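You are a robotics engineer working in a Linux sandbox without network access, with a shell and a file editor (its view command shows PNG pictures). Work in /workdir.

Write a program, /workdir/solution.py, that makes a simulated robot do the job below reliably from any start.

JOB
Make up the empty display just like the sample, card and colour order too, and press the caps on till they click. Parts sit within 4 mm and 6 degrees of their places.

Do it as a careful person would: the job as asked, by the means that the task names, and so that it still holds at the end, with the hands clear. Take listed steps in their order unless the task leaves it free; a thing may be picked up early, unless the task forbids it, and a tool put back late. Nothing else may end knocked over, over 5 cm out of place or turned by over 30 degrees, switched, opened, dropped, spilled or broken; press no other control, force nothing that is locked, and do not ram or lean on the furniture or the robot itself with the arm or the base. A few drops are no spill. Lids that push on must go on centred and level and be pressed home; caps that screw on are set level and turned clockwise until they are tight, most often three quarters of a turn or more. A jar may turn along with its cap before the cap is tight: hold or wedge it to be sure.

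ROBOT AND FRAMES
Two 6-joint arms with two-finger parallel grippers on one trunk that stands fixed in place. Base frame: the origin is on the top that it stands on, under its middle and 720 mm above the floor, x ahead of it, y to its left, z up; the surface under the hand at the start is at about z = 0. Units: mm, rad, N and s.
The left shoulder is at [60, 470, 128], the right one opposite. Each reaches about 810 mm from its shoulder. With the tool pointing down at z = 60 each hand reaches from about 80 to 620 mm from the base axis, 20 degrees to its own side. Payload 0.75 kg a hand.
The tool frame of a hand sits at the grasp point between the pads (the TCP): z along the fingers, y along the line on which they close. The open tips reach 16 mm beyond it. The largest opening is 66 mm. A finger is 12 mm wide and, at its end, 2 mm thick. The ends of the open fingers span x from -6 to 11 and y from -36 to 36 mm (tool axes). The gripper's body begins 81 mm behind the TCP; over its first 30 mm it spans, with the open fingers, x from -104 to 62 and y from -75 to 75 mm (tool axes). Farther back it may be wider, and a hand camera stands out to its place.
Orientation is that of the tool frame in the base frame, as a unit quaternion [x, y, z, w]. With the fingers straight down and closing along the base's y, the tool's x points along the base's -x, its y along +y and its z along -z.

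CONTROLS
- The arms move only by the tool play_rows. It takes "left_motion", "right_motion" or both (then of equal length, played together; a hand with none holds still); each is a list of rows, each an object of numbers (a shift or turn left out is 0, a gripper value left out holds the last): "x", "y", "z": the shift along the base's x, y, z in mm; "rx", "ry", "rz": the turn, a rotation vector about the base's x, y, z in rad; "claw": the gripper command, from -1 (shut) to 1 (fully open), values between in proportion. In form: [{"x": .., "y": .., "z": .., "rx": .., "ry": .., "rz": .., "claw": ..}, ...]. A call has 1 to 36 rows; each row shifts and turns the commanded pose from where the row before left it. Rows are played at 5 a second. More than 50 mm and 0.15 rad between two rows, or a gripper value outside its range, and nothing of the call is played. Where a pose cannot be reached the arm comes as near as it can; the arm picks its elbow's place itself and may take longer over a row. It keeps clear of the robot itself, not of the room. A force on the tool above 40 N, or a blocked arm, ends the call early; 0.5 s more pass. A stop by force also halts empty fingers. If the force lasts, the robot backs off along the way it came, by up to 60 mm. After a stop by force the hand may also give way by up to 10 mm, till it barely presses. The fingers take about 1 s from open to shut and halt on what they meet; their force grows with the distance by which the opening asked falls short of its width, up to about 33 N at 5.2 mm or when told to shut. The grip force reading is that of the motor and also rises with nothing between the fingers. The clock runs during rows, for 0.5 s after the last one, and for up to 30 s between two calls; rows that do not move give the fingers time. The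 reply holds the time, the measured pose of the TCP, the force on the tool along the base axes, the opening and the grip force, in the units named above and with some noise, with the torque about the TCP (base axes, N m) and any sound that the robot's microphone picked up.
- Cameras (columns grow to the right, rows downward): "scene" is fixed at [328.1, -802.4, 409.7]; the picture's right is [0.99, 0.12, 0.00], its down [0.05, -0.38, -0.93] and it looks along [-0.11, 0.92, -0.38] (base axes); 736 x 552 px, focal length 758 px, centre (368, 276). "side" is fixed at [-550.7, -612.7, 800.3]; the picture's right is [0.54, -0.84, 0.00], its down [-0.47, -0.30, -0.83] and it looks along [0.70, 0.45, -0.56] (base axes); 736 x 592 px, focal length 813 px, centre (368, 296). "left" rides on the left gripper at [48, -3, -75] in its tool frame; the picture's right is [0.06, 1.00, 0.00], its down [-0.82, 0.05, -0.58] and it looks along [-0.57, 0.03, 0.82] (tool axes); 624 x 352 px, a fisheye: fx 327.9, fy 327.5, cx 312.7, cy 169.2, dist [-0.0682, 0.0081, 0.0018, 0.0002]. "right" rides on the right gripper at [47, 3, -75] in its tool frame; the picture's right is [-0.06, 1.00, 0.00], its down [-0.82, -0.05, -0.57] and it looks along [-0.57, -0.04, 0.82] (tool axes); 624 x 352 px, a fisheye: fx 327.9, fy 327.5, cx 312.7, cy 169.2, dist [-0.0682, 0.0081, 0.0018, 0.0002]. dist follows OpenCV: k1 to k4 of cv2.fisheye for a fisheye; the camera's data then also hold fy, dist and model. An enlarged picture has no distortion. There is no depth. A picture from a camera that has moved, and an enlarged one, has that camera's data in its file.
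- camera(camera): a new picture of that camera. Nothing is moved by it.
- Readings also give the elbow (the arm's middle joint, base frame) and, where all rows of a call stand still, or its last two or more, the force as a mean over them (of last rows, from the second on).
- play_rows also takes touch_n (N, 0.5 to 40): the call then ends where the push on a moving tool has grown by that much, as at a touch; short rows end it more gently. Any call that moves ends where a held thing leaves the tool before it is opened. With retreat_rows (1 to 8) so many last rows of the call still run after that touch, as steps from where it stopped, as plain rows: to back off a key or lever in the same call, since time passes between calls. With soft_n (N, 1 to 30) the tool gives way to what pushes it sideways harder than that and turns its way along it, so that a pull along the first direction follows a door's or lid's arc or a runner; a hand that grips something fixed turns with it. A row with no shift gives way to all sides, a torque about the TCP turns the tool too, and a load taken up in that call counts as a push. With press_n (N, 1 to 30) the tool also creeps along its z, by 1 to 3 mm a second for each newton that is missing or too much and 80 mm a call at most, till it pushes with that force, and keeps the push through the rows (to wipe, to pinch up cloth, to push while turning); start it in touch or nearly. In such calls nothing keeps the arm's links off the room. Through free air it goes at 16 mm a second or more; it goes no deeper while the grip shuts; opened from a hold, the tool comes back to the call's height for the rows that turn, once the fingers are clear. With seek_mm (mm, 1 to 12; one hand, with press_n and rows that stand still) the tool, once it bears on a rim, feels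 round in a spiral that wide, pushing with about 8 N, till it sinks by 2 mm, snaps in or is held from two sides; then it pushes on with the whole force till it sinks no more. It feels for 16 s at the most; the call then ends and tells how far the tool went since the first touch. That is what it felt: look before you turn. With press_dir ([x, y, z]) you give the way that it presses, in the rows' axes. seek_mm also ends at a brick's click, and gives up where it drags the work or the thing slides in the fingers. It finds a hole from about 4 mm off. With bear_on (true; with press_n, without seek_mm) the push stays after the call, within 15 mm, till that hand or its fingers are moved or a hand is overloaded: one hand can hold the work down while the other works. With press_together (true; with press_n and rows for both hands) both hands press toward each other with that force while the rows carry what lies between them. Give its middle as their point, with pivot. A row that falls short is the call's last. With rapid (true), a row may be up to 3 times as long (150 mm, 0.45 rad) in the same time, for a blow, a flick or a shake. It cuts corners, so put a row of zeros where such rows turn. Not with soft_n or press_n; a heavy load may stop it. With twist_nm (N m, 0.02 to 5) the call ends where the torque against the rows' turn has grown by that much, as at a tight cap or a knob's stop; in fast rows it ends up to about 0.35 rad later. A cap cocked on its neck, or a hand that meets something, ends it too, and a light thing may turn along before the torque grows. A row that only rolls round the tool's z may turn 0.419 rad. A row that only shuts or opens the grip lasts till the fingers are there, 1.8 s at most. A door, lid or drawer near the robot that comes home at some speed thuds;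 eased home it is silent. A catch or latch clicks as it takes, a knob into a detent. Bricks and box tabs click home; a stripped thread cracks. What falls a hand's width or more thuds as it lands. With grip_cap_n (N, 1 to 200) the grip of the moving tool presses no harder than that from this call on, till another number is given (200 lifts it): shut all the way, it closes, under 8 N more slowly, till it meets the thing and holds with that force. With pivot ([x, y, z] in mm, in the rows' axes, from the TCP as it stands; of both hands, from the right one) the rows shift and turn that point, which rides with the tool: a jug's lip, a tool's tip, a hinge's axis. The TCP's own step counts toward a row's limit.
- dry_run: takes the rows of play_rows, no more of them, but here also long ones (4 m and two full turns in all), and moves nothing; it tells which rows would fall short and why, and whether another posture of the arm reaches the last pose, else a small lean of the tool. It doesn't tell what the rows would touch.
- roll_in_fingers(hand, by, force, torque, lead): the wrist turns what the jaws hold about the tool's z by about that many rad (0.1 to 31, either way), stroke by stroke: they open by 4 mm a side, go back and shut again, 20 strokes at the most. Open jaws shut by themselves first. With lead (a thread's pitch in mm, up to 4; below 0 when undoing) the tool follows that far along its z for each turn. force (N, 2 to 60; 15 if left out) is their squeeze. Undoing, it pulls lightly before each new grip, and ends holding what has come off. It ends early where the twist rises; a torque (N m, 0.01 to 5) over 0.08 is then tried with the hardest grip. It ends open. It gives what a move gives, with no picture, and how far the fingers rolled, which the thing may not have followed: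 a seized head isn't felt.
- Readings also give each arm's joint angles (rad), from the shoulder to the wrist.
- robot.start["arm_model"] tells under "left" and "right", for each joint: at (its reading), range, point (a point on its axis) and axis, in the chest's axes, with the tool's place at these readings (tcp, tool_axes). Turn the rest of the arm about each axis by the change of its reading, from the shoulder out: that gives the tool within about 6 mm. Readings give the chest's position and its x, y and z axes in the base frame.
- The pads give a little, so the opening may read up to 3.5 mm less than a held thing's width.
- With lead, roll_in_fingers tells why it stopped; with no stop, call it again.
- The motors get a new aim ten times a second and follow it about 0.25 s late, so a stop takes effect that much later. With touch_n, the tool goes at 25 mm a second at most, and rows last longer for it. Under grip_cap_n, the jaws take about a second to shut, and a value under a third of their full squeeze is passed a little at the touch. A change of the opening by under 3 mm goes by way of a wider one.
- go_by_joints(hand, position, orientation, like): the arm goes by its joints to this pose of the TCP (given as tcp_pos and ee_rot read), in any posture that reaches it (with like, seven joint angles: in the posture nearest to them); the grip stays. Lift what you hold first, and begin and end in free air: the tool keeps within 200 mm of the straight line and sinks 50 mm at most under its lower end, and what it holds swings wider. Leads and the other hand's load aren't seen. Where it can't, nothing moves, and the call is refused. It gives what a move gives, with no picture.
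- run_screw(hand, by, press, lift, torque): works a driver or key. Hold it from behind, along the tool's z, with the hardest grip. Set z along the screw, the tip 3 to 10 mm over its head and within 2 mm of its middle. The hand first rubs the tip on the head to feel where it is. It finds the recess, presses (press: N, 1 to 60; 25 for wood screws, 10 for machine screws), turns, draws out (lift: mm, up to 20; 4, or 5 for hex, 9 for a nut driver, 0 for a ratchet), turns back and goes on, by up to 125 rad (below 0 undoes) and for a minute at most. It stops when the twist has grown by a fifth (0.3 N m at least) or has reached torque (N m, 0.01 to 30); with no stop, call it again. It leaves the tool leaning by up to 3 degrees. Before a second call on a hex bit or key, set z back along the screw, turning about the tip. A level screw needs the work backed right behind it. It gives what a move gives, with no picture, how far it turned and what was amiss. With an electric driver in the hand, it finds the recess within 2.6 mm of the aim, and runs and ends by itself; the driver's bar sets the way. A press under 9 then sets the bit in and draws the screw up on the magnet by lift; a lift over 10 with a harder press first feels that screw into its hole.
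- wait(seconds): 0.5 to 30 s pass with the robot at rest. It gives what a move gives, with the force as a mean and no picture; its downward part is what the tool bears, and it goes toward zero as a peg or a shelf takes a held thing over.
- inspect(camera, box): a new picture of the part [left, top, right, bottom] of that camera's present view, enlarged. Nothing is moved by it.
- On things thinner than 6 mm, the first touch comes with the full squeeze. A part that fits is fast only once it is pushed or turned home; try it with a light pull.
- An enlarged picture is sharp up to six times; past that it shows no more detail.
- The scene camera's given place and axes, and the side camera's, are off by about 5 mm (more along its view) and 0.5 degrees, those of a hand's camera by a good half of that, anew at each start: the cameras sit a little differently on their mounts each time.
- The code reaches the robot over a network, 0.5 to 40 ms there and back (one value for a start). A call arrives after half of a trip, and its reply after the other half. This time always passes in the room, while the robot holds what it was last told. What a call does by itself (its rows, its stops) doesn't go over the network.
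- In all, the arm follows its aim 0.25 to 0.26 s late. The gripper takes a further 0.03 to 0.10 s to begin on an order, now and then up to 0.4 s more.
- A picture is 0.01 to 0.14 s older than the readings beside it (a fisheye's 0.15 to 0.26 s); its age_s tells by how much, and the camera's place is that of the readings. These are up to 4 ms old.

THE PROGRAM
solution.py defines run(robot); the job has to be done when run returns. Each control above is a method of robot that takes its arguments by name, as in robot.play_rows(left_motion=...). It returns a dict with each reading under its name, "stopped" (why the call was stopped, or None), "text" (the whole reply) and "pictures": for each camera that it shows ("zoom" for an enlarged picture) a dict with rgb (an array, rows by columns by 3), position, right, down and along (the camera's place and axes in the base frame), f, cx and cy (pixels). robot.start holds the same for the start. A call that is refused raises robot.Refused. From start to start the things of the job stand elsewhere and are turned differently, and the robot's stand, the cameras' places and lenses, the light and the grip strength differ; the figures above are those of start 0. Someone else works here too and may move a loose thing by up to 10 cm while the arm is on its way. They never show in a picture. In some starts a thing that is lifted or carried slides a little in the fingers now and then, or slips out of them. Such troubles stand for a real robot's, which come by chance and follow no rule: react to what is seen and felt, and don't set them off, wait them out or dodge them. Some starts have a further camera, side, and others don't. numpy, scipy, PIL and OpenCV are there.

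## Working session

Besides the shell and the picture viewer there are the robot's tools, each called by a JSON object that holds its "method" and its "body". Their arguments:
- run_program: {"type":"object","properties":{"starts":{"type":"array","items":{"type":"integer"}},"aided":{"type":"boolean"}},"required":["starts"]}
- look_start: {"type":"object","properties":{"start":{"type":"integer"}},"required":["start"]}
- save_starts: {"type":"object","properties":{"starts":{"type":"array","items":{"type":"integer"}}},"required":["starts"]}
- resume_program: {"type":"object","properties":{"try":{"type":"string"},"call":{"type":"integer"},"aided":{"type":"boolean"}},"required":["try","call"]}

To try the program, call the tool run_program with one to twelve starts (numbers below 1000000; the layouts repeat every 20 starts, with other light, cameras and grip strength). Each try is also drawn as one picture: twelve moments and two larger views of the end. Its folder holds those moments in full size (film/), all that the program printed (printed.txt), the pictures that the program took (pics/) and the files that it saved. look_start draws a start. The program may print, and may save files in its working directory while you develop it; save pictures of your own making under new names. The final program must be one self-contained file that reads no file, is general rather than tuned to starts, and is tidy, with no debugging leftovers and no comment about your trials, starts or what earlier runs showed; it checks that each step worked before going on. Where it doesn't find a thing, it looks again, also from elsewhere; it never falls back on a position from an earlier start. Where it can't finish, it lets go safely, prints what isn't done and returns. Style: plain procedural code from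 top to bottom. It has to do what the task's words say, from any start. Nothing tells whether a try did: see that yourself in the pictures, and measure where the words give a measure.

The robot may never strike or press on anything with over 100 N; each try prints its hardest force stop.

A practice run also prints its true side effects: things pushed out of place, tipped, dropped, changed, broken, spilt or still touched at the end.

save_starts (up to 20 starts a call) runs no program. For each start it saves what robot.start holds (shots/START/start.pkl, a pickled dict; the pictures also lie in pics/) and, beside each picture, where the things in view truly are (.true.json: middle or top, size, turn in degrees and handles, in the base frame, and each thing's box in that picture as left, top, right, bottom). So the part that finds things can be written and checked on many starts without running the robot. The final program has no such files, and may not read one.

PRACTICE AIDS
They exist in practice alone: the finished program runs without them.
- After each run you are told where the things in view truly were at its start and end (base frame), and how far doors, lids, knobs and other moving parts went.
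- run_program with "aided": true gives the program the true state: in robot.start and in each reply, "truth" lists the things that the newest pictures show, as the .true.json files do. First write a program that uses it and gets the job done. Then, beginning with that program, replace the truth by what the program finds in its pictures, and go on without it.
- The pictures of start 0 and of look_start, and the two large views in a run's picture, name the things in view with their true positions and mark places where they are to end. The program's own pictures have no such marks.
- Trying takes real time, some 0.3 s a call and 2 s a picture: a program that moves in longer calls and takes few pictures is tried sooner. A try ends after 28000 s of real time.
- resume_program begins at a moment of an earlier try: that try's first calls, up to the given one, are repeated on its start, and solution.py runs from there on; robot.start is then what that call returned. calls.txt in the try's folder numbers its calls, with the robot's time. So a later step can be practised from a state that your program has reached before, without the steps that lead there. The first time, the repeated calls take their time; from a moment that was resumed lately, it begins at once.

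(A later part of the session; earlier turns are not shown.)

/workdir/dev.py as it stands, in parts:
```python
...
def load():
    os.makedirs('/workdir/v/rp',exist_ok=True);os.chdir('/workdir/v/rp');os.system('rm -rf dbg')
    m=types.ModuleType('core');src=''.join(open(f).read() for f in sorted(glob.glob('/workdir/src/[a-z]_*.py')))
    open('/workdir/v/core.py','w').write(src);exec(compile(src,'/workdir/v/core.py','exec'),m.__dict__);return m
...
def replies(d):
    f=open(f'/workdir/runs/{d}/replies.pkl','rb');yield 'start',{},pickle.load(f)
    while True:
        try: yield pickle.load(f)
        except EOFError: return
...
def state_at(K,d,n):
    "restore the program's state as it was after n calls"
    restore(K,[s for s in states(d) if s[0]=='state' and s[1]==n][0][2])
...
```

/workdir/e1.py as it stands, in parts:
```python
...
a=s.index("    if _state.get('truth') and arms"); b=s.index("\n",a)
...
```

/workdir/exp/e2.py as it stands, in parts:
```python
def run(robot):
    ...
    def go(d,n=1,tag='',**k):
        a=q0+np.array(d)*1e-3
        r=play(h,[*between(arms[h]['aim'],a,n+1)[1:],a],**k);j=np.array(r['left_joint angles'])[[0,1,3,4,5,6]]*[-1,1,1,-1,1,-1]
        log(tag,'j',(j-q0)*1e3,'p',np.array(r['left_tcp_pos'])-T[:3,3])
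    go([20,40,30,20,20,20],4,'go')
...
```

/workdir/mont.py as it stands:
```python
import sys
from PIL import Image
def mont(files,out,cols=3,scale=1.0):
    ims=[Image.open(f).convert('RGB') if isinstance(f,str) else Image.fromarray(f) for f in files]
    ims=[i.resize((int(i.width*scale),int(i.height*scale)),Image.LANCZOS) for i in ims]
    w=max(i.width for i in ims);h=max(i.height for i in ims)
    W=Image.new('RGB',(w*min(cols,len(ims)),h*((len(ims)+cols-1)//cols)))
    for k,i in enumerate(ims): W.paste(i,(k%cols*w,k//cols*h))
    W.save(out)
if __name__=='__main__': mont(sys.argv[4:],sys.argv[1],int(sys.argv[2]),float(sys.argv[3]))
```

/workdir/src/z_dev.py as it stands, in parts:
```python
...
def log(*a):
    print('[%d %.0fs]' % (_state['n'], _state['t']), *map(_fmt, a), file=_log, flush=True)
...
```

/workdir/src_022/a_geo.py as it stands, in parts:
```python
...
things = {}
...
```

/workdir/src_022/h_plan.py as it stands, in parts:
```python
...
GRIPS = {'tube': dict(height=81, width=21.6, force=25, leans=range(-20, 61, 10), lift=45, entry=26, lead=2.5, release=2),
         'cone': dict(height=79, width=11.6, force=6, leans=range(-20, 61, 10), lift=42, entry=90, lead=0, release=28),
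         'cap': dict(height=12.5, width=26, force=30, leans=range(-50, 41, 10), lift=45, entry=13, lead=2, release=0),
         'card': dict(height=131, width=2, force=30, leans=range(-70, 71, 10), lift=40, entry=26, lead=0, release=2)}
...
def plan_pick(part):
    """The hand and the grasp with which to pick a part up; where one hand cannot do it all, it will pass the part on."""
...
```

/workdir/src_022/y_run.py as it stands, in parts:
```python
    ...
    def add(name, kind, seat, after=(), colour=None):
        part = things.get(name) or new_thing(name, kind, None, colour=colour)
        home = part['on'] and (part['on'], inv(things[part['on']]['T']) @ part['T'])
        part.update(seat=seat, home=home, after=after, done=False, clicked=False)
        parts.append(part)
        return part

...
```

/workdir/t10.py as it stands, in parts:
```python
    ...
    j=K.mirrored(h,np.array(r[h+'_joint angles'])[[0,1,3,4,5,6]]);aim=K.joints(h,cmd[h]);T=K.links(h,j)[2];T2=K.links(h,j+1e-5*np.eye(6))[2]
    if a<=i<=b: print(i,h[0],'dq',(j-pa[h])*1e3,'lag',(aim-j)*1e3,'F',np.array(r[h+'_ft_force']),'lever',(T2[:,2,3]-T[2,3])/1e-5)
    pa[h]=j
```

```bash
cd /workdir && for s in 34 4047 20 32 26 17 13; do echo "== $s"; grep -E "watch|TRUTH|BLOCKED|swung|SITS|TROUBLE|dip to" runs/023_start$s/log.txt | cut -c1-110; done
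```

```text
== 34
[51 122s] watch right 2.56 [345.  38.  90.] 300.00
[54 127s] watch right 1.72 [285.  50.   0.] 300.00
[56 131s] TRUTH [  1.07  29.14 195.  ] MINE [  0.88  28.88 194.2 ]
[63 139s] watch right 2.30 [345.  38.  90.] 300.00
[65 146s] TRUTH [ -2.32  26.58 119.  ] MINE [ -1.52  27.41 119.01]
[71 155s] dip to [-52.68  -0.5   -6.5 ]
[77 161s] watch right 1.78 [285.  38.   0.] 300.00
[79 168s] TRUTH [-1.19 27.43 97.  ] MINE [-1.2  27.76 96.4 ]
[79 168s] swung [[ 58.72  -0.24 -10.17] [-61.28   0.07 -10.03]]
[87 178s] watch right 2.36 [345.  38.  90.] 300.00
[89 183s] SITS card [0.16 1.15 0.03] 0.57
== 4047
[51 123s] watch right 1.36 [270.  38. 270.] 300.00
[54 127s] watch right 1.87 [ 0. 50. 90.] 300.00
[56 132s] TRUTH [ -0.01  29.02 166.  ] MINE [ -0.9   28.22 166.61]
[61 138s] watch right 1.62 [270.  38. 270.] 300.00
[63 143s] TRUTH [  2.99  29.12 119.  ] MINE [  2.66  29.18 118.39]
[67 150s] dip to [48.72  0.78  0.1 ]
[67 150s] BLOCKED card 0 0 0
[73 154s] watch right 1.87 [ 0. 50. 90.] 300.00
[75 159s] TRUTH [  3.98  29.16 116.  ] MINE [  3.62  29.8  116.1 ]
[80 168s] dip to [48.36  1.82 -1.59]
[80 168s] BLOCKED card 0 0.70 0.20
[84 170s] watch right 1.62 [270.  38. 270.] 300.00
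[86 175s] TRUTH [  4.98  29.19 120.  ] MINE [  4.19  29.76 119.96]
[92 184s] dip to [47.65 -0.97 -0.74]
[92 184s] BLOCKED card 0 -0.70 -0.20
[96 186s] watch right 1.87 [ 0. 50. 90.] 300.00
[98 191s] TRUTH [  5.98  29.23 117.  ] MINE [  5.3   29.55 115.93]
[103 198s] dip to [50.07  1.16 -0.91]
[103 198s] BLOCKED card 0.70 0 0.10
[107 200s] watch right 1.62 [270.  38. 270.] 300.00
[109 205s] TRUTH [  2.99  29.12 118.  ] MINE [  2.35  29.37 118.01]
[115 214s] dip to [47.66  0.43 -0.49]
[115 214s] BLOCKED card -0.70 0 -0.10
[119 216s] watch right 1.87 [ 0. 50. 90.] 300.00
[121 221s] TRUTH [  4.91  31.19 116.  ] MINE [  4.23  31.72 115.35]
[127 230s] dip to [49.37  1.21 -0.44]
[127 230s] BLOCKED card 0 1.50 0.20
[132 233s] watch right 1.59 [270.  50. 315.] 300.00
[134 237s] TRUTH [  4.02  28.16 117.  ] MINE [  3.36  28.12 117.18]
[136 242s] dip to [ 52.43  -3.45 -10.48]
[142 247s] watch right 1.84 [ 0. 50. 90.] 300.00
[144 251s] TRUTH [ 1.02 28.05 94.  ] MINE [ 0.66 27.16 93.37]
[144 251s] swung [[ 60.16   0.02 -13.53] [-59.82  -1.85 -12.72]]
[152 260s] watch right 1.62 [270.  38. 270.] 300.00
[154 265s] SITS card [0.37 1.17 0.16] 0.73
== 20
[52 123s] watch right 1.63 [180.  38. 225.] 300.00
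[54 128s] TRUTH [-78.45 -81.06 205.  ] MINE [-78.85 -82.38 203.27]
[69 164s] watch left 1.63 [105.  50.  90.] 300.00
[72 169s] watch left 1.90 [ 30.  25. 270.] 300.00
[74 174s] TRUTH [  0.44  27.51 199.  ] MINE [ -0.53  26.73 198.59]
[82 184s] watch left 1.69 [105.  38.  90.] 300.00
[84 190s] TRUTH [ -0.76  30.07 116.  ] MINE [ -1.17  29.24 116.58]
[90 198s] dip to [-50.56   1.11  -8.33]
[96 204s] watch left 1.97 [ 30.  25. 270.] 300.00
[98 209s] TRUTH [ -0.5   27.85 103.  ] MINE [ -0.51  27.19 104.13]
[98 209s] swung [[ 59.89  -0.86  -2.04] [-60.09  -2.89  -2.69]]
[110 224s] watch left 1.70 [105.  38.  90.] 300.00
[112 229s] SITS card [-0.71  0.75 -0.74] 0.57
== 32
[54 130s] watch left 1.59 [ 90.  25. 135.] 300.00
[57 135s] watch left 2.55 [150.  38. 135.] 300.00
[59 138s] TRUTH [  3.36  30.41 151.  ] MINE [  3.25  29.39 151.69]
[64 143s] watch left 1.58 [90. 38. 90.] 300.00
[66 146s] TRUTH [ -1.53  28.98 119.  ] MINE [ -1.27  27.71 119.13]
[72 156s] dip to [-54.15  -1.82  -6.58]
[78 161s] watch left 2.50 [150.  38. 135.] 300.00
[80 164s] TRUTH [-0.54 29.06 96.  ] MINE [-0.66 28.49 95.89]
[80 164s] swung [[ 59.25  -0.35 -10.68] [-60.74   0.09 -10.54]]
[88 174s] watch left 1.50 [90. 50. 45.] 300.00
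[90 178s] SITS card [ 1.12 -0.23 -0.36] 0.52
== 26
[51 122s] watch right 1.83 [180.  50. 225.] 380.00
[54 126s] watch right 1.41 [270.  50.   0.] 300.00
[56 130s] TRUTH [ -1.06  27.05 182.  ] MINE [ -2.    26.31 182.56]
[63 139s] watch right 1.61 [180.  50. 225.] 380.00
[65 143s] TRUTH [ -0.02  28.02 116.  ] MINE [ -0.27  28.64 116.37]
[70 151s] dip to [-52.99  -1.53  -8.68]
[76 157s] watch right 1.41 [270.  50.   0.] 300.00
[78 160s] TRUTH [-1.02 28.05 97.  ] MINE [-1.27 27.72 95.47]
[78 160s] swung [[ 59.42  -0.27 -10.45] [-60.58  -0.7  -11.59]]
[86 170s] watch right 1.61 [180.  50. 225.] 380.00
[88 174s] SITS card [-0.59 -1.52 -1.8 ] 1.18
== 17
[56 135s] watch right 1.43 [270.  38. 270.] 300.00
[59 138s] watch right 2.24 [345.  38.  90.] 300.00
[61 144s] TRUTH [  2.58  27.17 195.  ] MINE [  3.19  26.69 193.7 ]
[68 152s] watch right 1.62 [270.  38. 270.] 300.00
[70 157s] TRUTH [ -0.41  27.02 119.  ] MINE [ -0.36  27.08 119.2 ]
[73 162s] dip to [-48.29  -1.02  -1.82]
[74 164s] dip to [-41.42  -1.14  -5.  ]
[74 164s] BLOCKED card 0 0 0
[81 170s] watch right 2.22 [345.  38.  90.] 300.00
[83 176s] TRUTH [ -4.41  26.81 119.  ] MINE [ -3.95  26.73 117.65]
[87 183s] dip to [-52.68   3.18  -9.38]
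[93 188s] watch right 1.62 [270.  38. 270.] 300.00
[95 194s] TRUTH [-0.41 27.02 98.  ] MINE [-0.11 27.49 97.33]
[95 194s] swung [[ 60.09   0.18  -9.01] [-59.91  -0.47  -9.34]]
[105 206s] watch right 2.22 [345.  38.  90.] 300.00
[107 211s] SITS card [ 0.23 -0.24  0.32] 0.20
== 13
[53 135s] watch right 1.49 [255.  38. 270.] 300.00
[56 139s] watch right 1.72 [345.  50.  45.] 300.00
[58 144s] TRUTH [ -1.49  28.82 206.  ] MINE [ -2.29  29.73 205.74]
[65 153s] watch right 1.65 [255.  38. 270.] 300.00
[67 158s] TRUTH [ -2.45  28.53 119.  ] MINE [ -2.84  28.7  118.4 ]
[73 167s] dip to [-52.13   2.18  -7.66]
[79 173s] watch right 1.92 [345.  38.  90.] 300.00
[81 178s] TRUTH [-0.24 28.16 97.  ] MINE [-0.56 28.   95.55]
[81 178s] swung [[ 59.21   0.11 -11.14] [-60.79  -0.46 -10.75]]
[89 188s] watch right 1.66 [255.  38. 270.] 300.00
[91 192s] SITS card [-0.01  2.93 -1.19] 2.21
```

```bash
cd /workdir && python3 mont.py v/m.jpg 3 0.85 runs/023_start1040/dbg/0045_005_card.jpg runs/023_start1040/dbg/0055_006_card.jpg $(ls runs/022_start1040/dbg/0457*card*) $(ls runs/023_start20/dbg/0054*card*) runs/023_start1040/dbg/0106_048_card.jpg; python3 - <<'EOF'
import sys;sys.path.insert(0,'/workdir')
from dev import *
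for d in ('023_start1040','023_start20'):
  print(d)
  for i,(n,k,r) in enumerate(replies(d)):
    if 44<i<70:
        t=[(x['centre'],x['yaw'],x['tilt']) for x in r.get('truth') or [] if 'header' in x['name']]
        print(i,n,r.get('time'),r.get('left_opening'),r.get('left_grip_force'),r.get('right_opening'),r.get('right_grip_force'),r.get('left_tcp_pos'),t)
EOF
```

```text
023_start1040
45 inspect None None None None None None [([496.0, 111.0, 79.0], -75.0, 2)]
46 play_rows 109.7 18.8 0.1 65.9 0.0 [494.7, 143.5, 148.9] [([496.0, 111.0, 79.0], -75.0, 2)]
47 play_rows 110.9 18.8 0.1 65.9 0.1 [491.8, 142.8, 147.7] [([496.0, 111.0, 79.0], -75.0, 2)]
48 play_rows 112.0 18.8 0.1 65.9 0.0 [493.1, 143.4, 147.9] [([496.0, 111.0, 79.0], -75.0, 2)]
49 play_rows 113.9 1.6 20.6 65.9 0.1 [493.3, 144.1, 148.8] [([497.0, 111.0, 79.0], -75.0, 2)]
50 play_rows 115.2 1.6 21.2 65.9 0.0 [493.0, 144.3, 160.7] [([497.0, 112.0, 90.0], -75.0, 2)]
51 play_rows 116.7 1.6 21.0 65.9 0.0 [493.3, 144.4, 174.3] [([495.0, 119.0, 93.0], -75.0, 9)]
52 play_rows 118.2 1.6 21.3 65.9 0.1 [491.0, 144.0, 189.5] [([494.0, 119.0, 108.0], -75.0, 9)]
53 play_rows 121.6 1.6 21.5 65.9 0.0 [281.0, 27.4, 274.6] [([281.0, 5.0, 187.0], -90.0, 11)]
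54 play_rows 126.0 1.6 21.2 65.9 0.1 [280.4, 27.8, 275.3] [([280.0, 5.0, 187.0], -90.0, 11)]
55 inspect None None None None None None [([280.0, 5.0, 187.0], -90.0, 11)]
56 play_rows 129.7 1.6 20.5 19.5 0.0 [280.2, 27.9, 275.8] [([280.0, 6.0, 188.0], -90.0, 11)]
57 play_rows 131.4 1.6 20.8 19.5 0.0 [280.1, 28.0, 276.1] [([280.0, 6.0, 188.0], -90.0, 11)]
58 play_rows 133.1 1.6 21.6 19.5 0.1 [279.9, 28.4, 276.7] [([280.0, 6.0, 188.0], -90.0, 11)]
59 play_rows 134.4 1.6 20.9 19.5 0.0 [279.8, 28.5, 276.9] [([280.0, 6.0, 189.0], -90.0, 11)]
60 play_rows 135.5 1.6 21.6 19.5 0.1 [279.7, 28.5, 277.1] [([280.0, 6.0, 189.0], -90.0, 11)]
61 play_rows 137.5 1.6 21.2 1.5 21.2 [280.1, 28.9, 277.2] [([280.0, 6.0, 189.0], -90.0, 11)]
62 play_rows 138.8 11.6 0.0 1.5 20.6 [279.2, 28.3, 277.8] [([281.0, -9.0, 183.0], -91.0, 1)]
63 play_rows 140.3 11.6 0.0 1.5 20.9 [278.1, 28.3, 293.7] [([281.0, -9.0, 183.0], -91.0, 1)]
64 play_rows 141.8 11.6 0.0 1.5 21.0 [279.1, 27.3, 304.4] [([281.0, -9.0, 182.0], -91.0, 2)]
65 play_rows 143.3 11.6 0.2 1.5 21.3 [279.2, 27.7, 321.1] [([281.0, -9.0, 182.0], -91.0, 2)]
66 play_rows 147.5 11.6 0.1 1.5 20.9 [262.9, 499.2, 333.4] [([281.0, -10.0, 182.0], -91.0, 2)]
67 play_rows 153.2 11.6 0.1 0.0 14.8 [261.8, 499.6, 333.3] [([177.0, -96.0, 35.0], 19.0, 90)]
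68 play_rows 154.5 21.5 0.2 0.0 15.2 [261.8, 499.4, 333.3] [([177.0, -96.0, 35.0], 19.0, 90)]
69 play_rows 155.8 21.5 0.0 10.0 0.0 [261.8, 499.4, 333.4] [([177.0, -96.0, 35.0], 19.0, 90)]
023_start20
45 inspect None None None None None None [([496.0, 111.0, 79.0], -75.0, 2)]
46 play_rows 112.1 19.5 0.0 65.9 0.1 [492.2, 141.1, 147.0] [([496.0, 111.0, 79.0], -75.0, 2)]
47 play_rows 113.2 19.5 0.1 65.9 0.1 [492.8, 141.5, 146.1] [([496.0, 111.0, 79.0], -75.0, 2)]
48 play_rows 115.1 1.4 33.3 65.9 0.0 [493.8, 141.7, 146.0] [([497.0, 111.0, 78.0], -75.0, 2)]
49 play_rows 116.5 1.4 33.1 65.9 0.2 [494.7, 142.2, 156.3] [([498.0, 112.0, 88.0], -75.0, 2)]
50 play_rows 118.0 1.4 32.8 65.9 0.1 [493.4, 140.9, 170.7] [([497.0, 110.0, 103.0], -75.0, 2)]
51 play_rows 119.5 1.4 33.2 65.9 0.0 [492.1, 141.7, 184.7] [([496.0, 111.0, 117.0], -75.0, 2)]
52 play_rows 123.0 1.4 33.3 65.9 0.1 [278.5, 25.6, 273.4] [([278.0, -5.0, 204.0], -90.0, 0)]
53 play_rows 127.5 1.4 33.1 65.9 0.0 [277.8, 26.2, 273.6] [([277.0, -4.0, 205.0], -90.0, 0)]
54 inspect None None None None None None [([277.0, -4.0, 205.0], -90.0, 0)]
55 play_rows 130.9 1.4 33.1 18.5 0.1 [277.5, 26.6, 273.5] [([277.0, -3.0, 204.0], -90.0, 0)]
56 play_rows 132.4 1.4 32.8 18.5 0.1 [277.3, 26.6, 273.9] [([277.0, -3.0, 205.0], -90.0, 0)]
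57 play_rows 133.9 1.4 33.0 18.5 0.0 [277.1, 26.6, 274.2] [([277.0, -3.0, 205.0], -90.0, 0)]
58 play_rows 135.4 1.4 32.9 18.5 0.0 [277.0, 26.6, 274.5] [([277.0, -3.0, 205.0], -90.0, 0)]
59 play_rows 136.8 1.4 33.2 18.5 0.1 [276.9, 26.5, 274.9] [([277.0, -3.0, 206.0], -90.0, 0)]
60 play_rows 137.9 1.4 32.6 18.5 0.1 [276.8, 26.6, 275.1] [([277.0, -3.0, 206.0], -90.0, 0)]
61 play_rows 139.0 1.4 33.1 18.5 0.0 [276.7, 26.6, 275.3] [([277.0, -3.0, 206.0], -90.0, 0)]
62 play_rows 141.1 1.4 32.9 1.4 32.9 [275.7, 26.4, 275.5] [([276.0, -4.0, 207.0], -90.0, 0)]
63 play_rows 142.4 12.3 0.0 1.4 33.0 [275.7, 26.6, 275.6] [([275.0, -4.0, 207.0], -90.0, 0)]
64 play_rows 144.0 12.3 0.0 1.4 32.9 [275.5, 26.8, 291.0] [([275.0, -4.0, 208.0], -90.0, 0)]
65 play_rows 145.5 12.3 0.0 1.4 33.7 [277.0, 25.9, 301.7] [([275.0, -4.0, 208.0], -90.0, 0)]
66 play_rows 147.0 12.3 0.2 1.4 33.2 [275.8, 26.4, 319.1] [([275.0, -3.0, 209.0], -90.0, 0)]
67 play_rows 151.2 12.3 0.1 1.4 33.1 [267.8, 499.4, 333.4] [([275.0, -4.0, 210.0], -90.0, 1)]
68 play_rows 159.4 12.3 0.0 1.4 32.5 [266.7, 499.5, 332.8] [([244.0, -79.0, 193.0], 106.0, 46)]
69 play_rows 164.3 12.3 0.1 1.4 32.5 [266.2, 499.6, 332.8] [([241.0, -131.0, 199.0], -160.0, 0)]
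```

View /workdir/v/m.jpg

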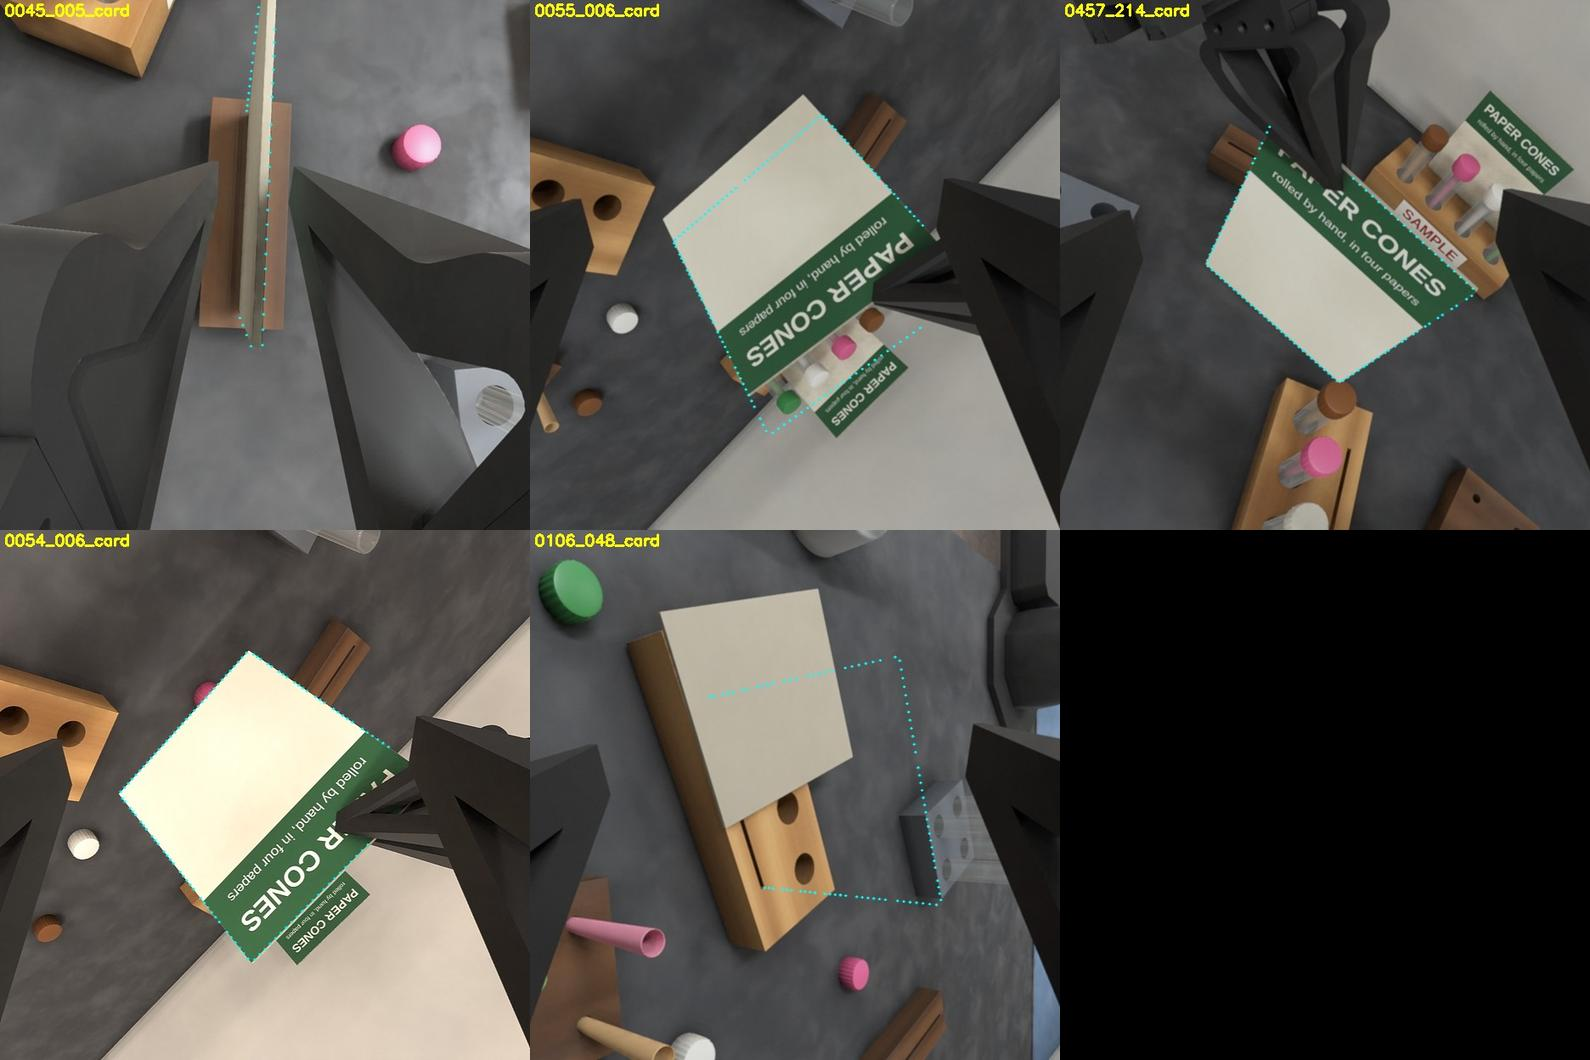

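```bash
cd /workdir && cat t22.py; export OMP_NUM_THREADS=1 OPENBLAS_NUM_THREADS=1; python3 - <<'EOF'
import glob,re
for d in sorted(glob.glob('/workdir/runs/02[12]_start*')+glob.glob('/workdir/runs/01[78]_start*')):
    seen=set();out=[]
    for l in open(d+'/log.txt'):
        m=re.search(r'gripped (.*?) [\d.]+$',l)
        if m: seen.discard(m.group(1))
        m=re.search(r'held (.*?) ([\d.]+) (\d+) \[(.*)\]',l)
        if m and m.group(1) not in seen:
            seen.add(m.group(1));v=[float(x) for x in m.group(4).split()]
            k=m.group(1).split();k='T' if k[0]=='tube' else 'K' if k[0]=='card' else 'o' if k[1]=='cone' else 'c'
            out.append('%s%d/%d'%(k,round(v[2]),round((v[3]**2+v[4]**2)**.5)))
    print(d[15:],' '.join(out))
EOF
```

```text
import glob,re,sys,numpy as np
rows=[]
for f in sorted(sum([glob.glob(f'runs/{r}_start*/log.txt') for r in sys.argv[1:]],[])):
    k=0
    for l in open(f):
        if 'gripped' in l: k=0
        m=re.match(r'\[(\d+) .*held (.*?) (\d\.\d+) (\d+) \[(.*)\]',l)
        if m:
            v=np.array(m[5].split(),float);rows.append((f.split('/')[1],int(m[1]),m[2],k,float(m[3]),v));k+=1
for kind in ('tube','cone','cap','card'):
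    for first in (1,0):
        R=[r for r in rows if kind in r[2] and (r[3]==0)==first]
        size=lambda r:max(np.linalg.norm(r[5][:3])/(1 if kind=='cap' else 2),np.linalg.norm(r[5][3:5])/1.5)
        print(kind,first,len(R),np.percentile([size(r) for r in R],[50,90,97]).round(2))
        for r in sorted(R,key=size)[-4:]: print('   ',*r)
17_start0 T1/0 T1/1 T0/0 T1/1 o0/1 o1/1 o-1/1 o2/3 c1/1 c1/1 c3/6 c0/5 K-3/1 K2/0
17_start1 T0/1 T-1/1 T2/1 T2/1 o2/0 o1/1 o2/0 o1/1 c1/0 c0/1 c1/2 c-1/1 K1/1
17_start2 T1/0 T1/1 T1/1 T2/1 o1/1 o1/1 o0/0 o1/1 c0/1 c-1/2 c0/3 c-2/3 K1/0
17_start3 T0/1 T2/1 T1/0 T1/0 o1/0 o1/2 o2/1 o1/1 c0/0 c1/1 c0/0 c2/0 K0/0 K2/0
17_start4 T2/0 T1/1 T2/0 T1/1 o1/0 o1/1 o2/1 o2/0 c0/1 c-1/1 c-2/0 c-1/0 K1/0
17_start5 T1/1 T2/0 T0/1 T0/1 o0/0 o-1/1 o1/0 o1/0 c-3/2 c-2/2 c-2/1 c-2/1 K2/1
17_start7 T1/1 T1/0 T1/0 T0/1 o1/2 o1/1 o1/2 o1/1 c-1/2 c1/0 c-2/1 c-1/2 K1/1
17_start8 T2/1 T2/1 T0/1 T1/0 o2/0 o2/1 o1/1 o1/1 c-1/0 c0/1 c-2/0 c-1/1 K-1/1
18_start10 T1/0 T1/0 T-1/1 T1/0 o0/0 o1/3 o0/0 o1/3 c-1/1 c-1/1 c-1/1 c0/4 K-4/1
18_start11 T1/1 T2/0 T1/1 T2/0 o1/0 o1/0 o-2/1 o2/1 c2/0 c0/0 c1/2 c2/1 K1/1
18_start12 T1/0 T1/0 T2/1 T2/1 o0/2 o0/1 o0/1 o0/1 c-1/1 c-3/0 c-2/0 c-1/2 K0/0
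18_start13 T1/1 T1/0 T1/0 T1/0 o-1/0 o1/1 o1/1 o2/2 c-1/1 c0/0 c0/1 c-1/2 K0/0
18_start14 T0/1 T2/0 T-1/0 T1/0 o1/1 o1/0 o3/2 o0/0 c0/0 c0/1 c-1/1 c0/1 K1/1
18_start15 T-1/0 T1/1 T1/1 T1/1 o1/0 o1/1 o2/0 o2/1 c1/0 c0/0 c3/0 c-1/2 K0/0
18_start16 T1/0 T2/0 T1/1 T1/0 o2/1 o1/1 o3/1 o1/1 c0/1 c-1/1 c0/1 c0/1 K1/1
18_start17 T0/1 T1/0 T1/1 T2/0 o0/2 o0/0 o-1/1 o3/1 c-3/2 c-1/1 c0/1 c-1/1 K0/1
18_start18 T1/0 T1/0 T0/0 T2/1 o1/0 o2/0 o0/0 o1/0 c-1/1 c0/1 c-1/0 c0/0 K0/0
18_start19 T1/0 T1/0 T1/0 T0/1 o1/1 o2/1 o1/0 o0/0 c-2/2 c-1/0 c-17/8 c0/0 K1/0
18_start22 T2/0 T1/0 T1/1 T1/0 o1/1 o1/0 o0/2 o-1/0 c1/2 c0/1 c1/1 c-3/1 K-5/0
18_start9 T1/0 T2/1 T0/2 T4/1 o0/0 o0/1 o1/0 o1/1 c0/1 c-2/1 c-1/0 c1/1 K0/1
21_start20 T-1/1 T1/0 T-1/1 T0/1 o2/2 o2/1 o2/1 o1/1 c2/1 c-2/1 c1/1 c0/0 K-2/1 K0/1
21_start21 T2/1 T1/1 T1/0 T1/1 o1/1 o1/0 o0/0 o0/0 c0/0 c0/0 c0/0 c1/1 K0/1
21_start23 T-1/6 T2/0 T1/0 T1/1 o1/1 o0/0 o0/1 o1/1 c2/1 c0/1 c1/1 c1/0 K-1/0 K3/1
21_start24 T2/0 T1/0 T1/1 T1/0 o0/0 o2/0 o2/0 o5/0 c-1/2 c-1/0 c-1/1 c-1/0 K0/0
21_start25 T0/0 T1/1 T1/1 T1/0 o1/0 o1/0 o1/1 o1/0 c-2/0 c-1/1 c-1/2 c-1/0 K1/0
21_start26 T2/0 T2/0 T1/1 T3/10 o0/0 o2/0 o1/0 o2/0 c1/1 c0/1 c-1/1 c0/0 K2/1
21_start27 T0/0 T1/0 T1/2 T0/0 o3/15 o1/0 o0/0 o0/1 c0/1 c-1/0 c-1/0 K0/0
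21_start28 T1/0 T1/0 T1/1 T-1/2 o2/1 o0/2 o1/2 o1/3 c-1/1 c0/1 c-1/0 c1/1 K0/0
21_start29 T1/1 T1/0 T1/0 T2/2 o1/1 o1/1 o2/0 o3/2 c1/1 c-2/1 c-1/2 c0/1 K-4/1
21_start30 T2/1 T2/1 T1/1 T1/0 o1/1 o6/1 o-4/1 o1/1 c-1/0 c1/1 c-2/1 c0/1 K-5/0
21_start31 T1/0 T1/1 T1/1 T1/0 o0/0 o1/0 o0/1 o0/0 c1/2 c-1/0 c-2/2 c0/1 K0/1
21_start32 T1/0 T3/0 T-2/2 T1/1 o0/1 o1/0 o0/1 o1/1 c-1/0 c-2/1 c-2/1 c-3/3 K-4/1
22_start1040 T1/0 T0/1 T1/0 T-1/1 o1/0 o2/2 o-1/1 o0/3 c2/0 c-2/1 c0/1 c-1/2 K-7/3 K-4/2
22_start2041 T2/0 T0/0 T1/0 T1/0 o1/0 o1/0 o0/0 o2/0 c0/1 c-1/1 c1/0 c0/1 K1/0
22_start3042 T2/1 T1/1 T2/1 T1/0 o1/1 o0/0 o0/0 o1/1 c1/1 c0/0 c2/1 c-2/0 K0/1
22_start33 T1/0 T2/1 T1/1 T2/1 o0/1 o0/1 o0/0 o1/1 c-2/1 c0/1 c0/1 c0/0 K0/1
22_start34 T-1/0 T1/0 T1/0 T1/1 o1/0 o2/0 o0/0 o0/2 c-1/1 c0/0 c0/1 c-2/0 K-1/1
22_start35 T1/0 T0/0 T1/1 T0/1 o2/0 o3/0 o1/1 o2/0 c-3/1 c-1/0 c1/0 c-3/1 K-1/1
22_start36 T1/0 T2/0 T1/0 T1/0 o1/1 o1/0 o0/3 o0/1 c1/0 c-1/0 c0/1 c1/0 K3/1
22_start37 T1/1 T3/1 T2/1 T1/0 o0/0 o0/2 o0/1 o1/1 c-2/1 c0/0 c0/1 c0/0 K0/1
22_start38 T2/1 T1/0 T2/0 T2/0 o0/0 o0/1 o0/0 o1/0 c0/0 c0/1 c0/1 c-1/1 K2/0
22_start39 T-1/1 T2/1 T2/0 T0/0 o0/1 o2/2 o-1/0 o-1/1 c-3/1 c-2/1 c0/0 c-1/0 K3/1
22_start4047 T2/0 T2/0 T1/1 T1/0 o1/0 o0/0 o0/1 o0/0 c0/1 c-1/0 c-1/0 c-1/1 K0/0
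22_start5044 T2/1 T1/0 T1/1 T1/1 o0/0 o1/0 o0/0 o1/1 c-2/1 c0/1 c-1/0 c2/1 K2/0
```

```bash
cd /workdir && python3 - <<'EOF'
import sys;sys.path.insert(0,'/workdir')
from dev import *
for s in (1040,20,34,4047,32,26,17,13):
  d='023_start%d'%s;k=0;out=[]
  for i,(n,kk,r) in enumerate(replies(d)):
    if n!='play_rows': continue
    for h in ('left','right'):
      if r[h+'_opening']<3 and k<5 and h+'_motion' in kk:
        t=[x for x in r.get('truth') or [] if 'header' in x['name']]
        if t: out.append('%.0f/%d F%s'%(r[h+'_tcp_pos'][2]-t[0]['centre'][2],t[0]['tilt'],np.round(r[h+'_ft_force']).astype(int).tolist()))
        k+=1;g=r[h+'_grip_force']
  print(s,g,*out)
EOF
```

```text
1040 21.5 70/2 F[1, 0, 0] 71/2 F[1, -1, -6] 81/9 F[1, -1, -5] 82/9 F[0, 0, -4] 88/11 F[3, -4, 1]
20 33.3 68/2 F[0, 0, 5] 68/2 F[1, 0, -5] 68/2 F[1, 0, -5] 68/2 F[1, 0, -4] 69/0 F[6, -7, 2]
34 25.2 66/2 F[-2, 1, 3] 66/2 F[-1, 0, -4] 65/2 F[-6, 2, -5] 65/2 F[-6, 3, -4] 64/1 F[4, -10, 4]
4047 29.3 70/2 F[2, -2, 8] 69/2 F[0, 1, -6] 70/2 F[-1, 0, -5] 70/2 F[-1, 1, -5] 70/1 F[-1, 9, -3]
32 22.9 67/2 F[4, 5, 2] 68/2 F[-5, -7, -4] 68/2 F[-6, -8, -5] 68/2 F[-10, -11, -4] 69/2 F[0, 0, 3]
26 27.8 55/2 F[-2, 0, 2] 54/2 F[3, 0, -4] 54/2 F[1, 0, -4] 54/2 F[0, -1, -4] 52/1 F[-12, 9, -5]
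17 28.9 67/3 F[6, -5, 4] 67/2 F[-6, 4, -4] 66/2 F[-6, 6, -4] 67/2 F[-9, 7, -5] 66/2 F[1, -1, -3]
13 27.7 67/2 F[2, -2, 0] 67/2 F[-1, 0, -4] 68/2 F[-9, 5, -5] 67/2 F[-4, 2, -4] 67/0 F[-7, 8, -8]
```

```bash
cd /workdir && export OMP_NUM_THREADS=1 OPENBLAS_NUM_THREADS=1; cat > t33.py <<'EOF'
"card plans for several grip heights"
from dev import *
import re,multiprocessing as mp
K=load()
def one(d):
    n=int(re.search(r'\[(\d+) .*PLAN card',open(d+'/log.txt').read())[1]);d=os.path.basename(d)
    state_at(K,d,n-1);out=[]
    K.log=lambda *a:out.append('%.1f %.1f %s lean %.0f x %.0f |'%(a[2],a[3],a[4][0],a[5],a[6][0]))
    for h in map(int,sys.argv[1:]):
        K.GRIPS['card']['height']=h
        try: K.plan_pick(K.things['card'])
        except K.Trouble: pass
    return d+' '+' '.join(out)
ds=[d for d in sorted(glob.glob('/workdir/runs/02[12]_start*')) if int(d.split('start')[1])<40]+['/workdir/runs/018_start22']
with mp.get_context('fork').Pool(2) as P: print('\n'.join(P.map(one,ds,1)))
EOF
time python3 t33.py 131 120 112
```

```text
021_start20 inf 3.4 l lean 40 x -30 | inf 3.5 l lean 40 x -30 | inf 3.5 l lean 30 x -29 |
021_start21 0.0 0.0 l lean 10 x -4 | 0.0 0.0 l lean -0 x -2 | 0.0 0.0 l lean -0 x -2 |
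021_start23 inf 4.0 l lean 40 x -30 | 3.3 3.3 l lean 20 x 28 | 2.4 2.4 l lean 20 x 28 |
021_start24 0.1 0.1 l lean 20 x -5 | 0.1 0.1 l lean 20 x -5 | 0.1 0.1 l lean 20 x -5 |
021_start25 0.3 0.3 l lean 10 x 4 | 0.1 0.1 l lean 10 x 4 | 0.0 0.0 l lean -0 x 2 |
021_start26 0.5 0.5 l lean 40 x -7 | 0.5 0.5 l lean 30 x -29 | 0.5 0.5 l lean 30 x -29 |
021_start27 0.3 0.3 l lean 20 x 5 | 0.2 0.2 l lean 20 x 5 | 0.1 0.1 l lean 20 x 5 |
021_start28 0.2 0.2 l lean -10 x 1 | 0.1 0.1 l lean -10 x 1 | 0.1 0.1 l lean -10 x 1 |
021_start29 0.0 0.0 l lean 10 x -4 | 0.0 0.0 l lean -0 x -2 | 0.0 0.0 l lean -0 x -2 |
021_start30 0.0 0.0 l lean -0 x 2 | 0.0 0.0 l lean -0 x 2 | 0.0 0.0 l lean -0 x 2 |
021_start31 0.5 0.5 l lean 40 x 7 | 0.5 0.5 l lean 30 x 29 | 0.4 0.4 l lean 30 x 29 |
021_start32 1.7 1.7 r lean 40 x 53 | 1.5 1.5 r lean 40 x 53 | 1.4 1.4 r lean 40 x 53 |
022_start33 0.0 0.0 l lean -0 x -2 | 0.0 0.0 l lean -0 x -2 | 0.0 0.0 l lean -0 x -2 |
022_start34 0.0 0.0 l lean -0 x 2 | 0.0 0.0 l lean -0 x 2 | 0.0 0.0 l lean 10 x 4 |
022_start35 0.0 0.0 l lean -0 x -2 | 0.0 0.0 l lean -0 x -2 | 0.0 0.0 l lean -0 x -2 |
022_start36 0.0 0.0 l lean 10 x 4 | 0.0 0.0 l lean 10 x 4 | 0.0 0.0 l lean -0 x 2 |
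022_start37 0.0 0.0 l lean -0 x -2 | 0.0 0.0 l lean -0 x -2 | 0.0 0.0 l lean -0 x -2 |
022_start38 0.0 0.0 l lean -0 x 2 | 0.0 0.0 l lean -0 x 2 | 0.0 0.0 l lean -0 x 2 |
022_start39 0.0 0.0 l lean -0 x 2 | 0.0 0.0 l lean -0 x 2 | 0.0 0.0 l lean -0 x 2 |
018_start22 0.0 0.0 l lean -0 x 2 | 0.0 0.0 l lean -0 x 2 | 0.0 0.0 l lean -0 x 2 |
real	0m12.024s
user	0m18.562s
sys	0m1.096s
```

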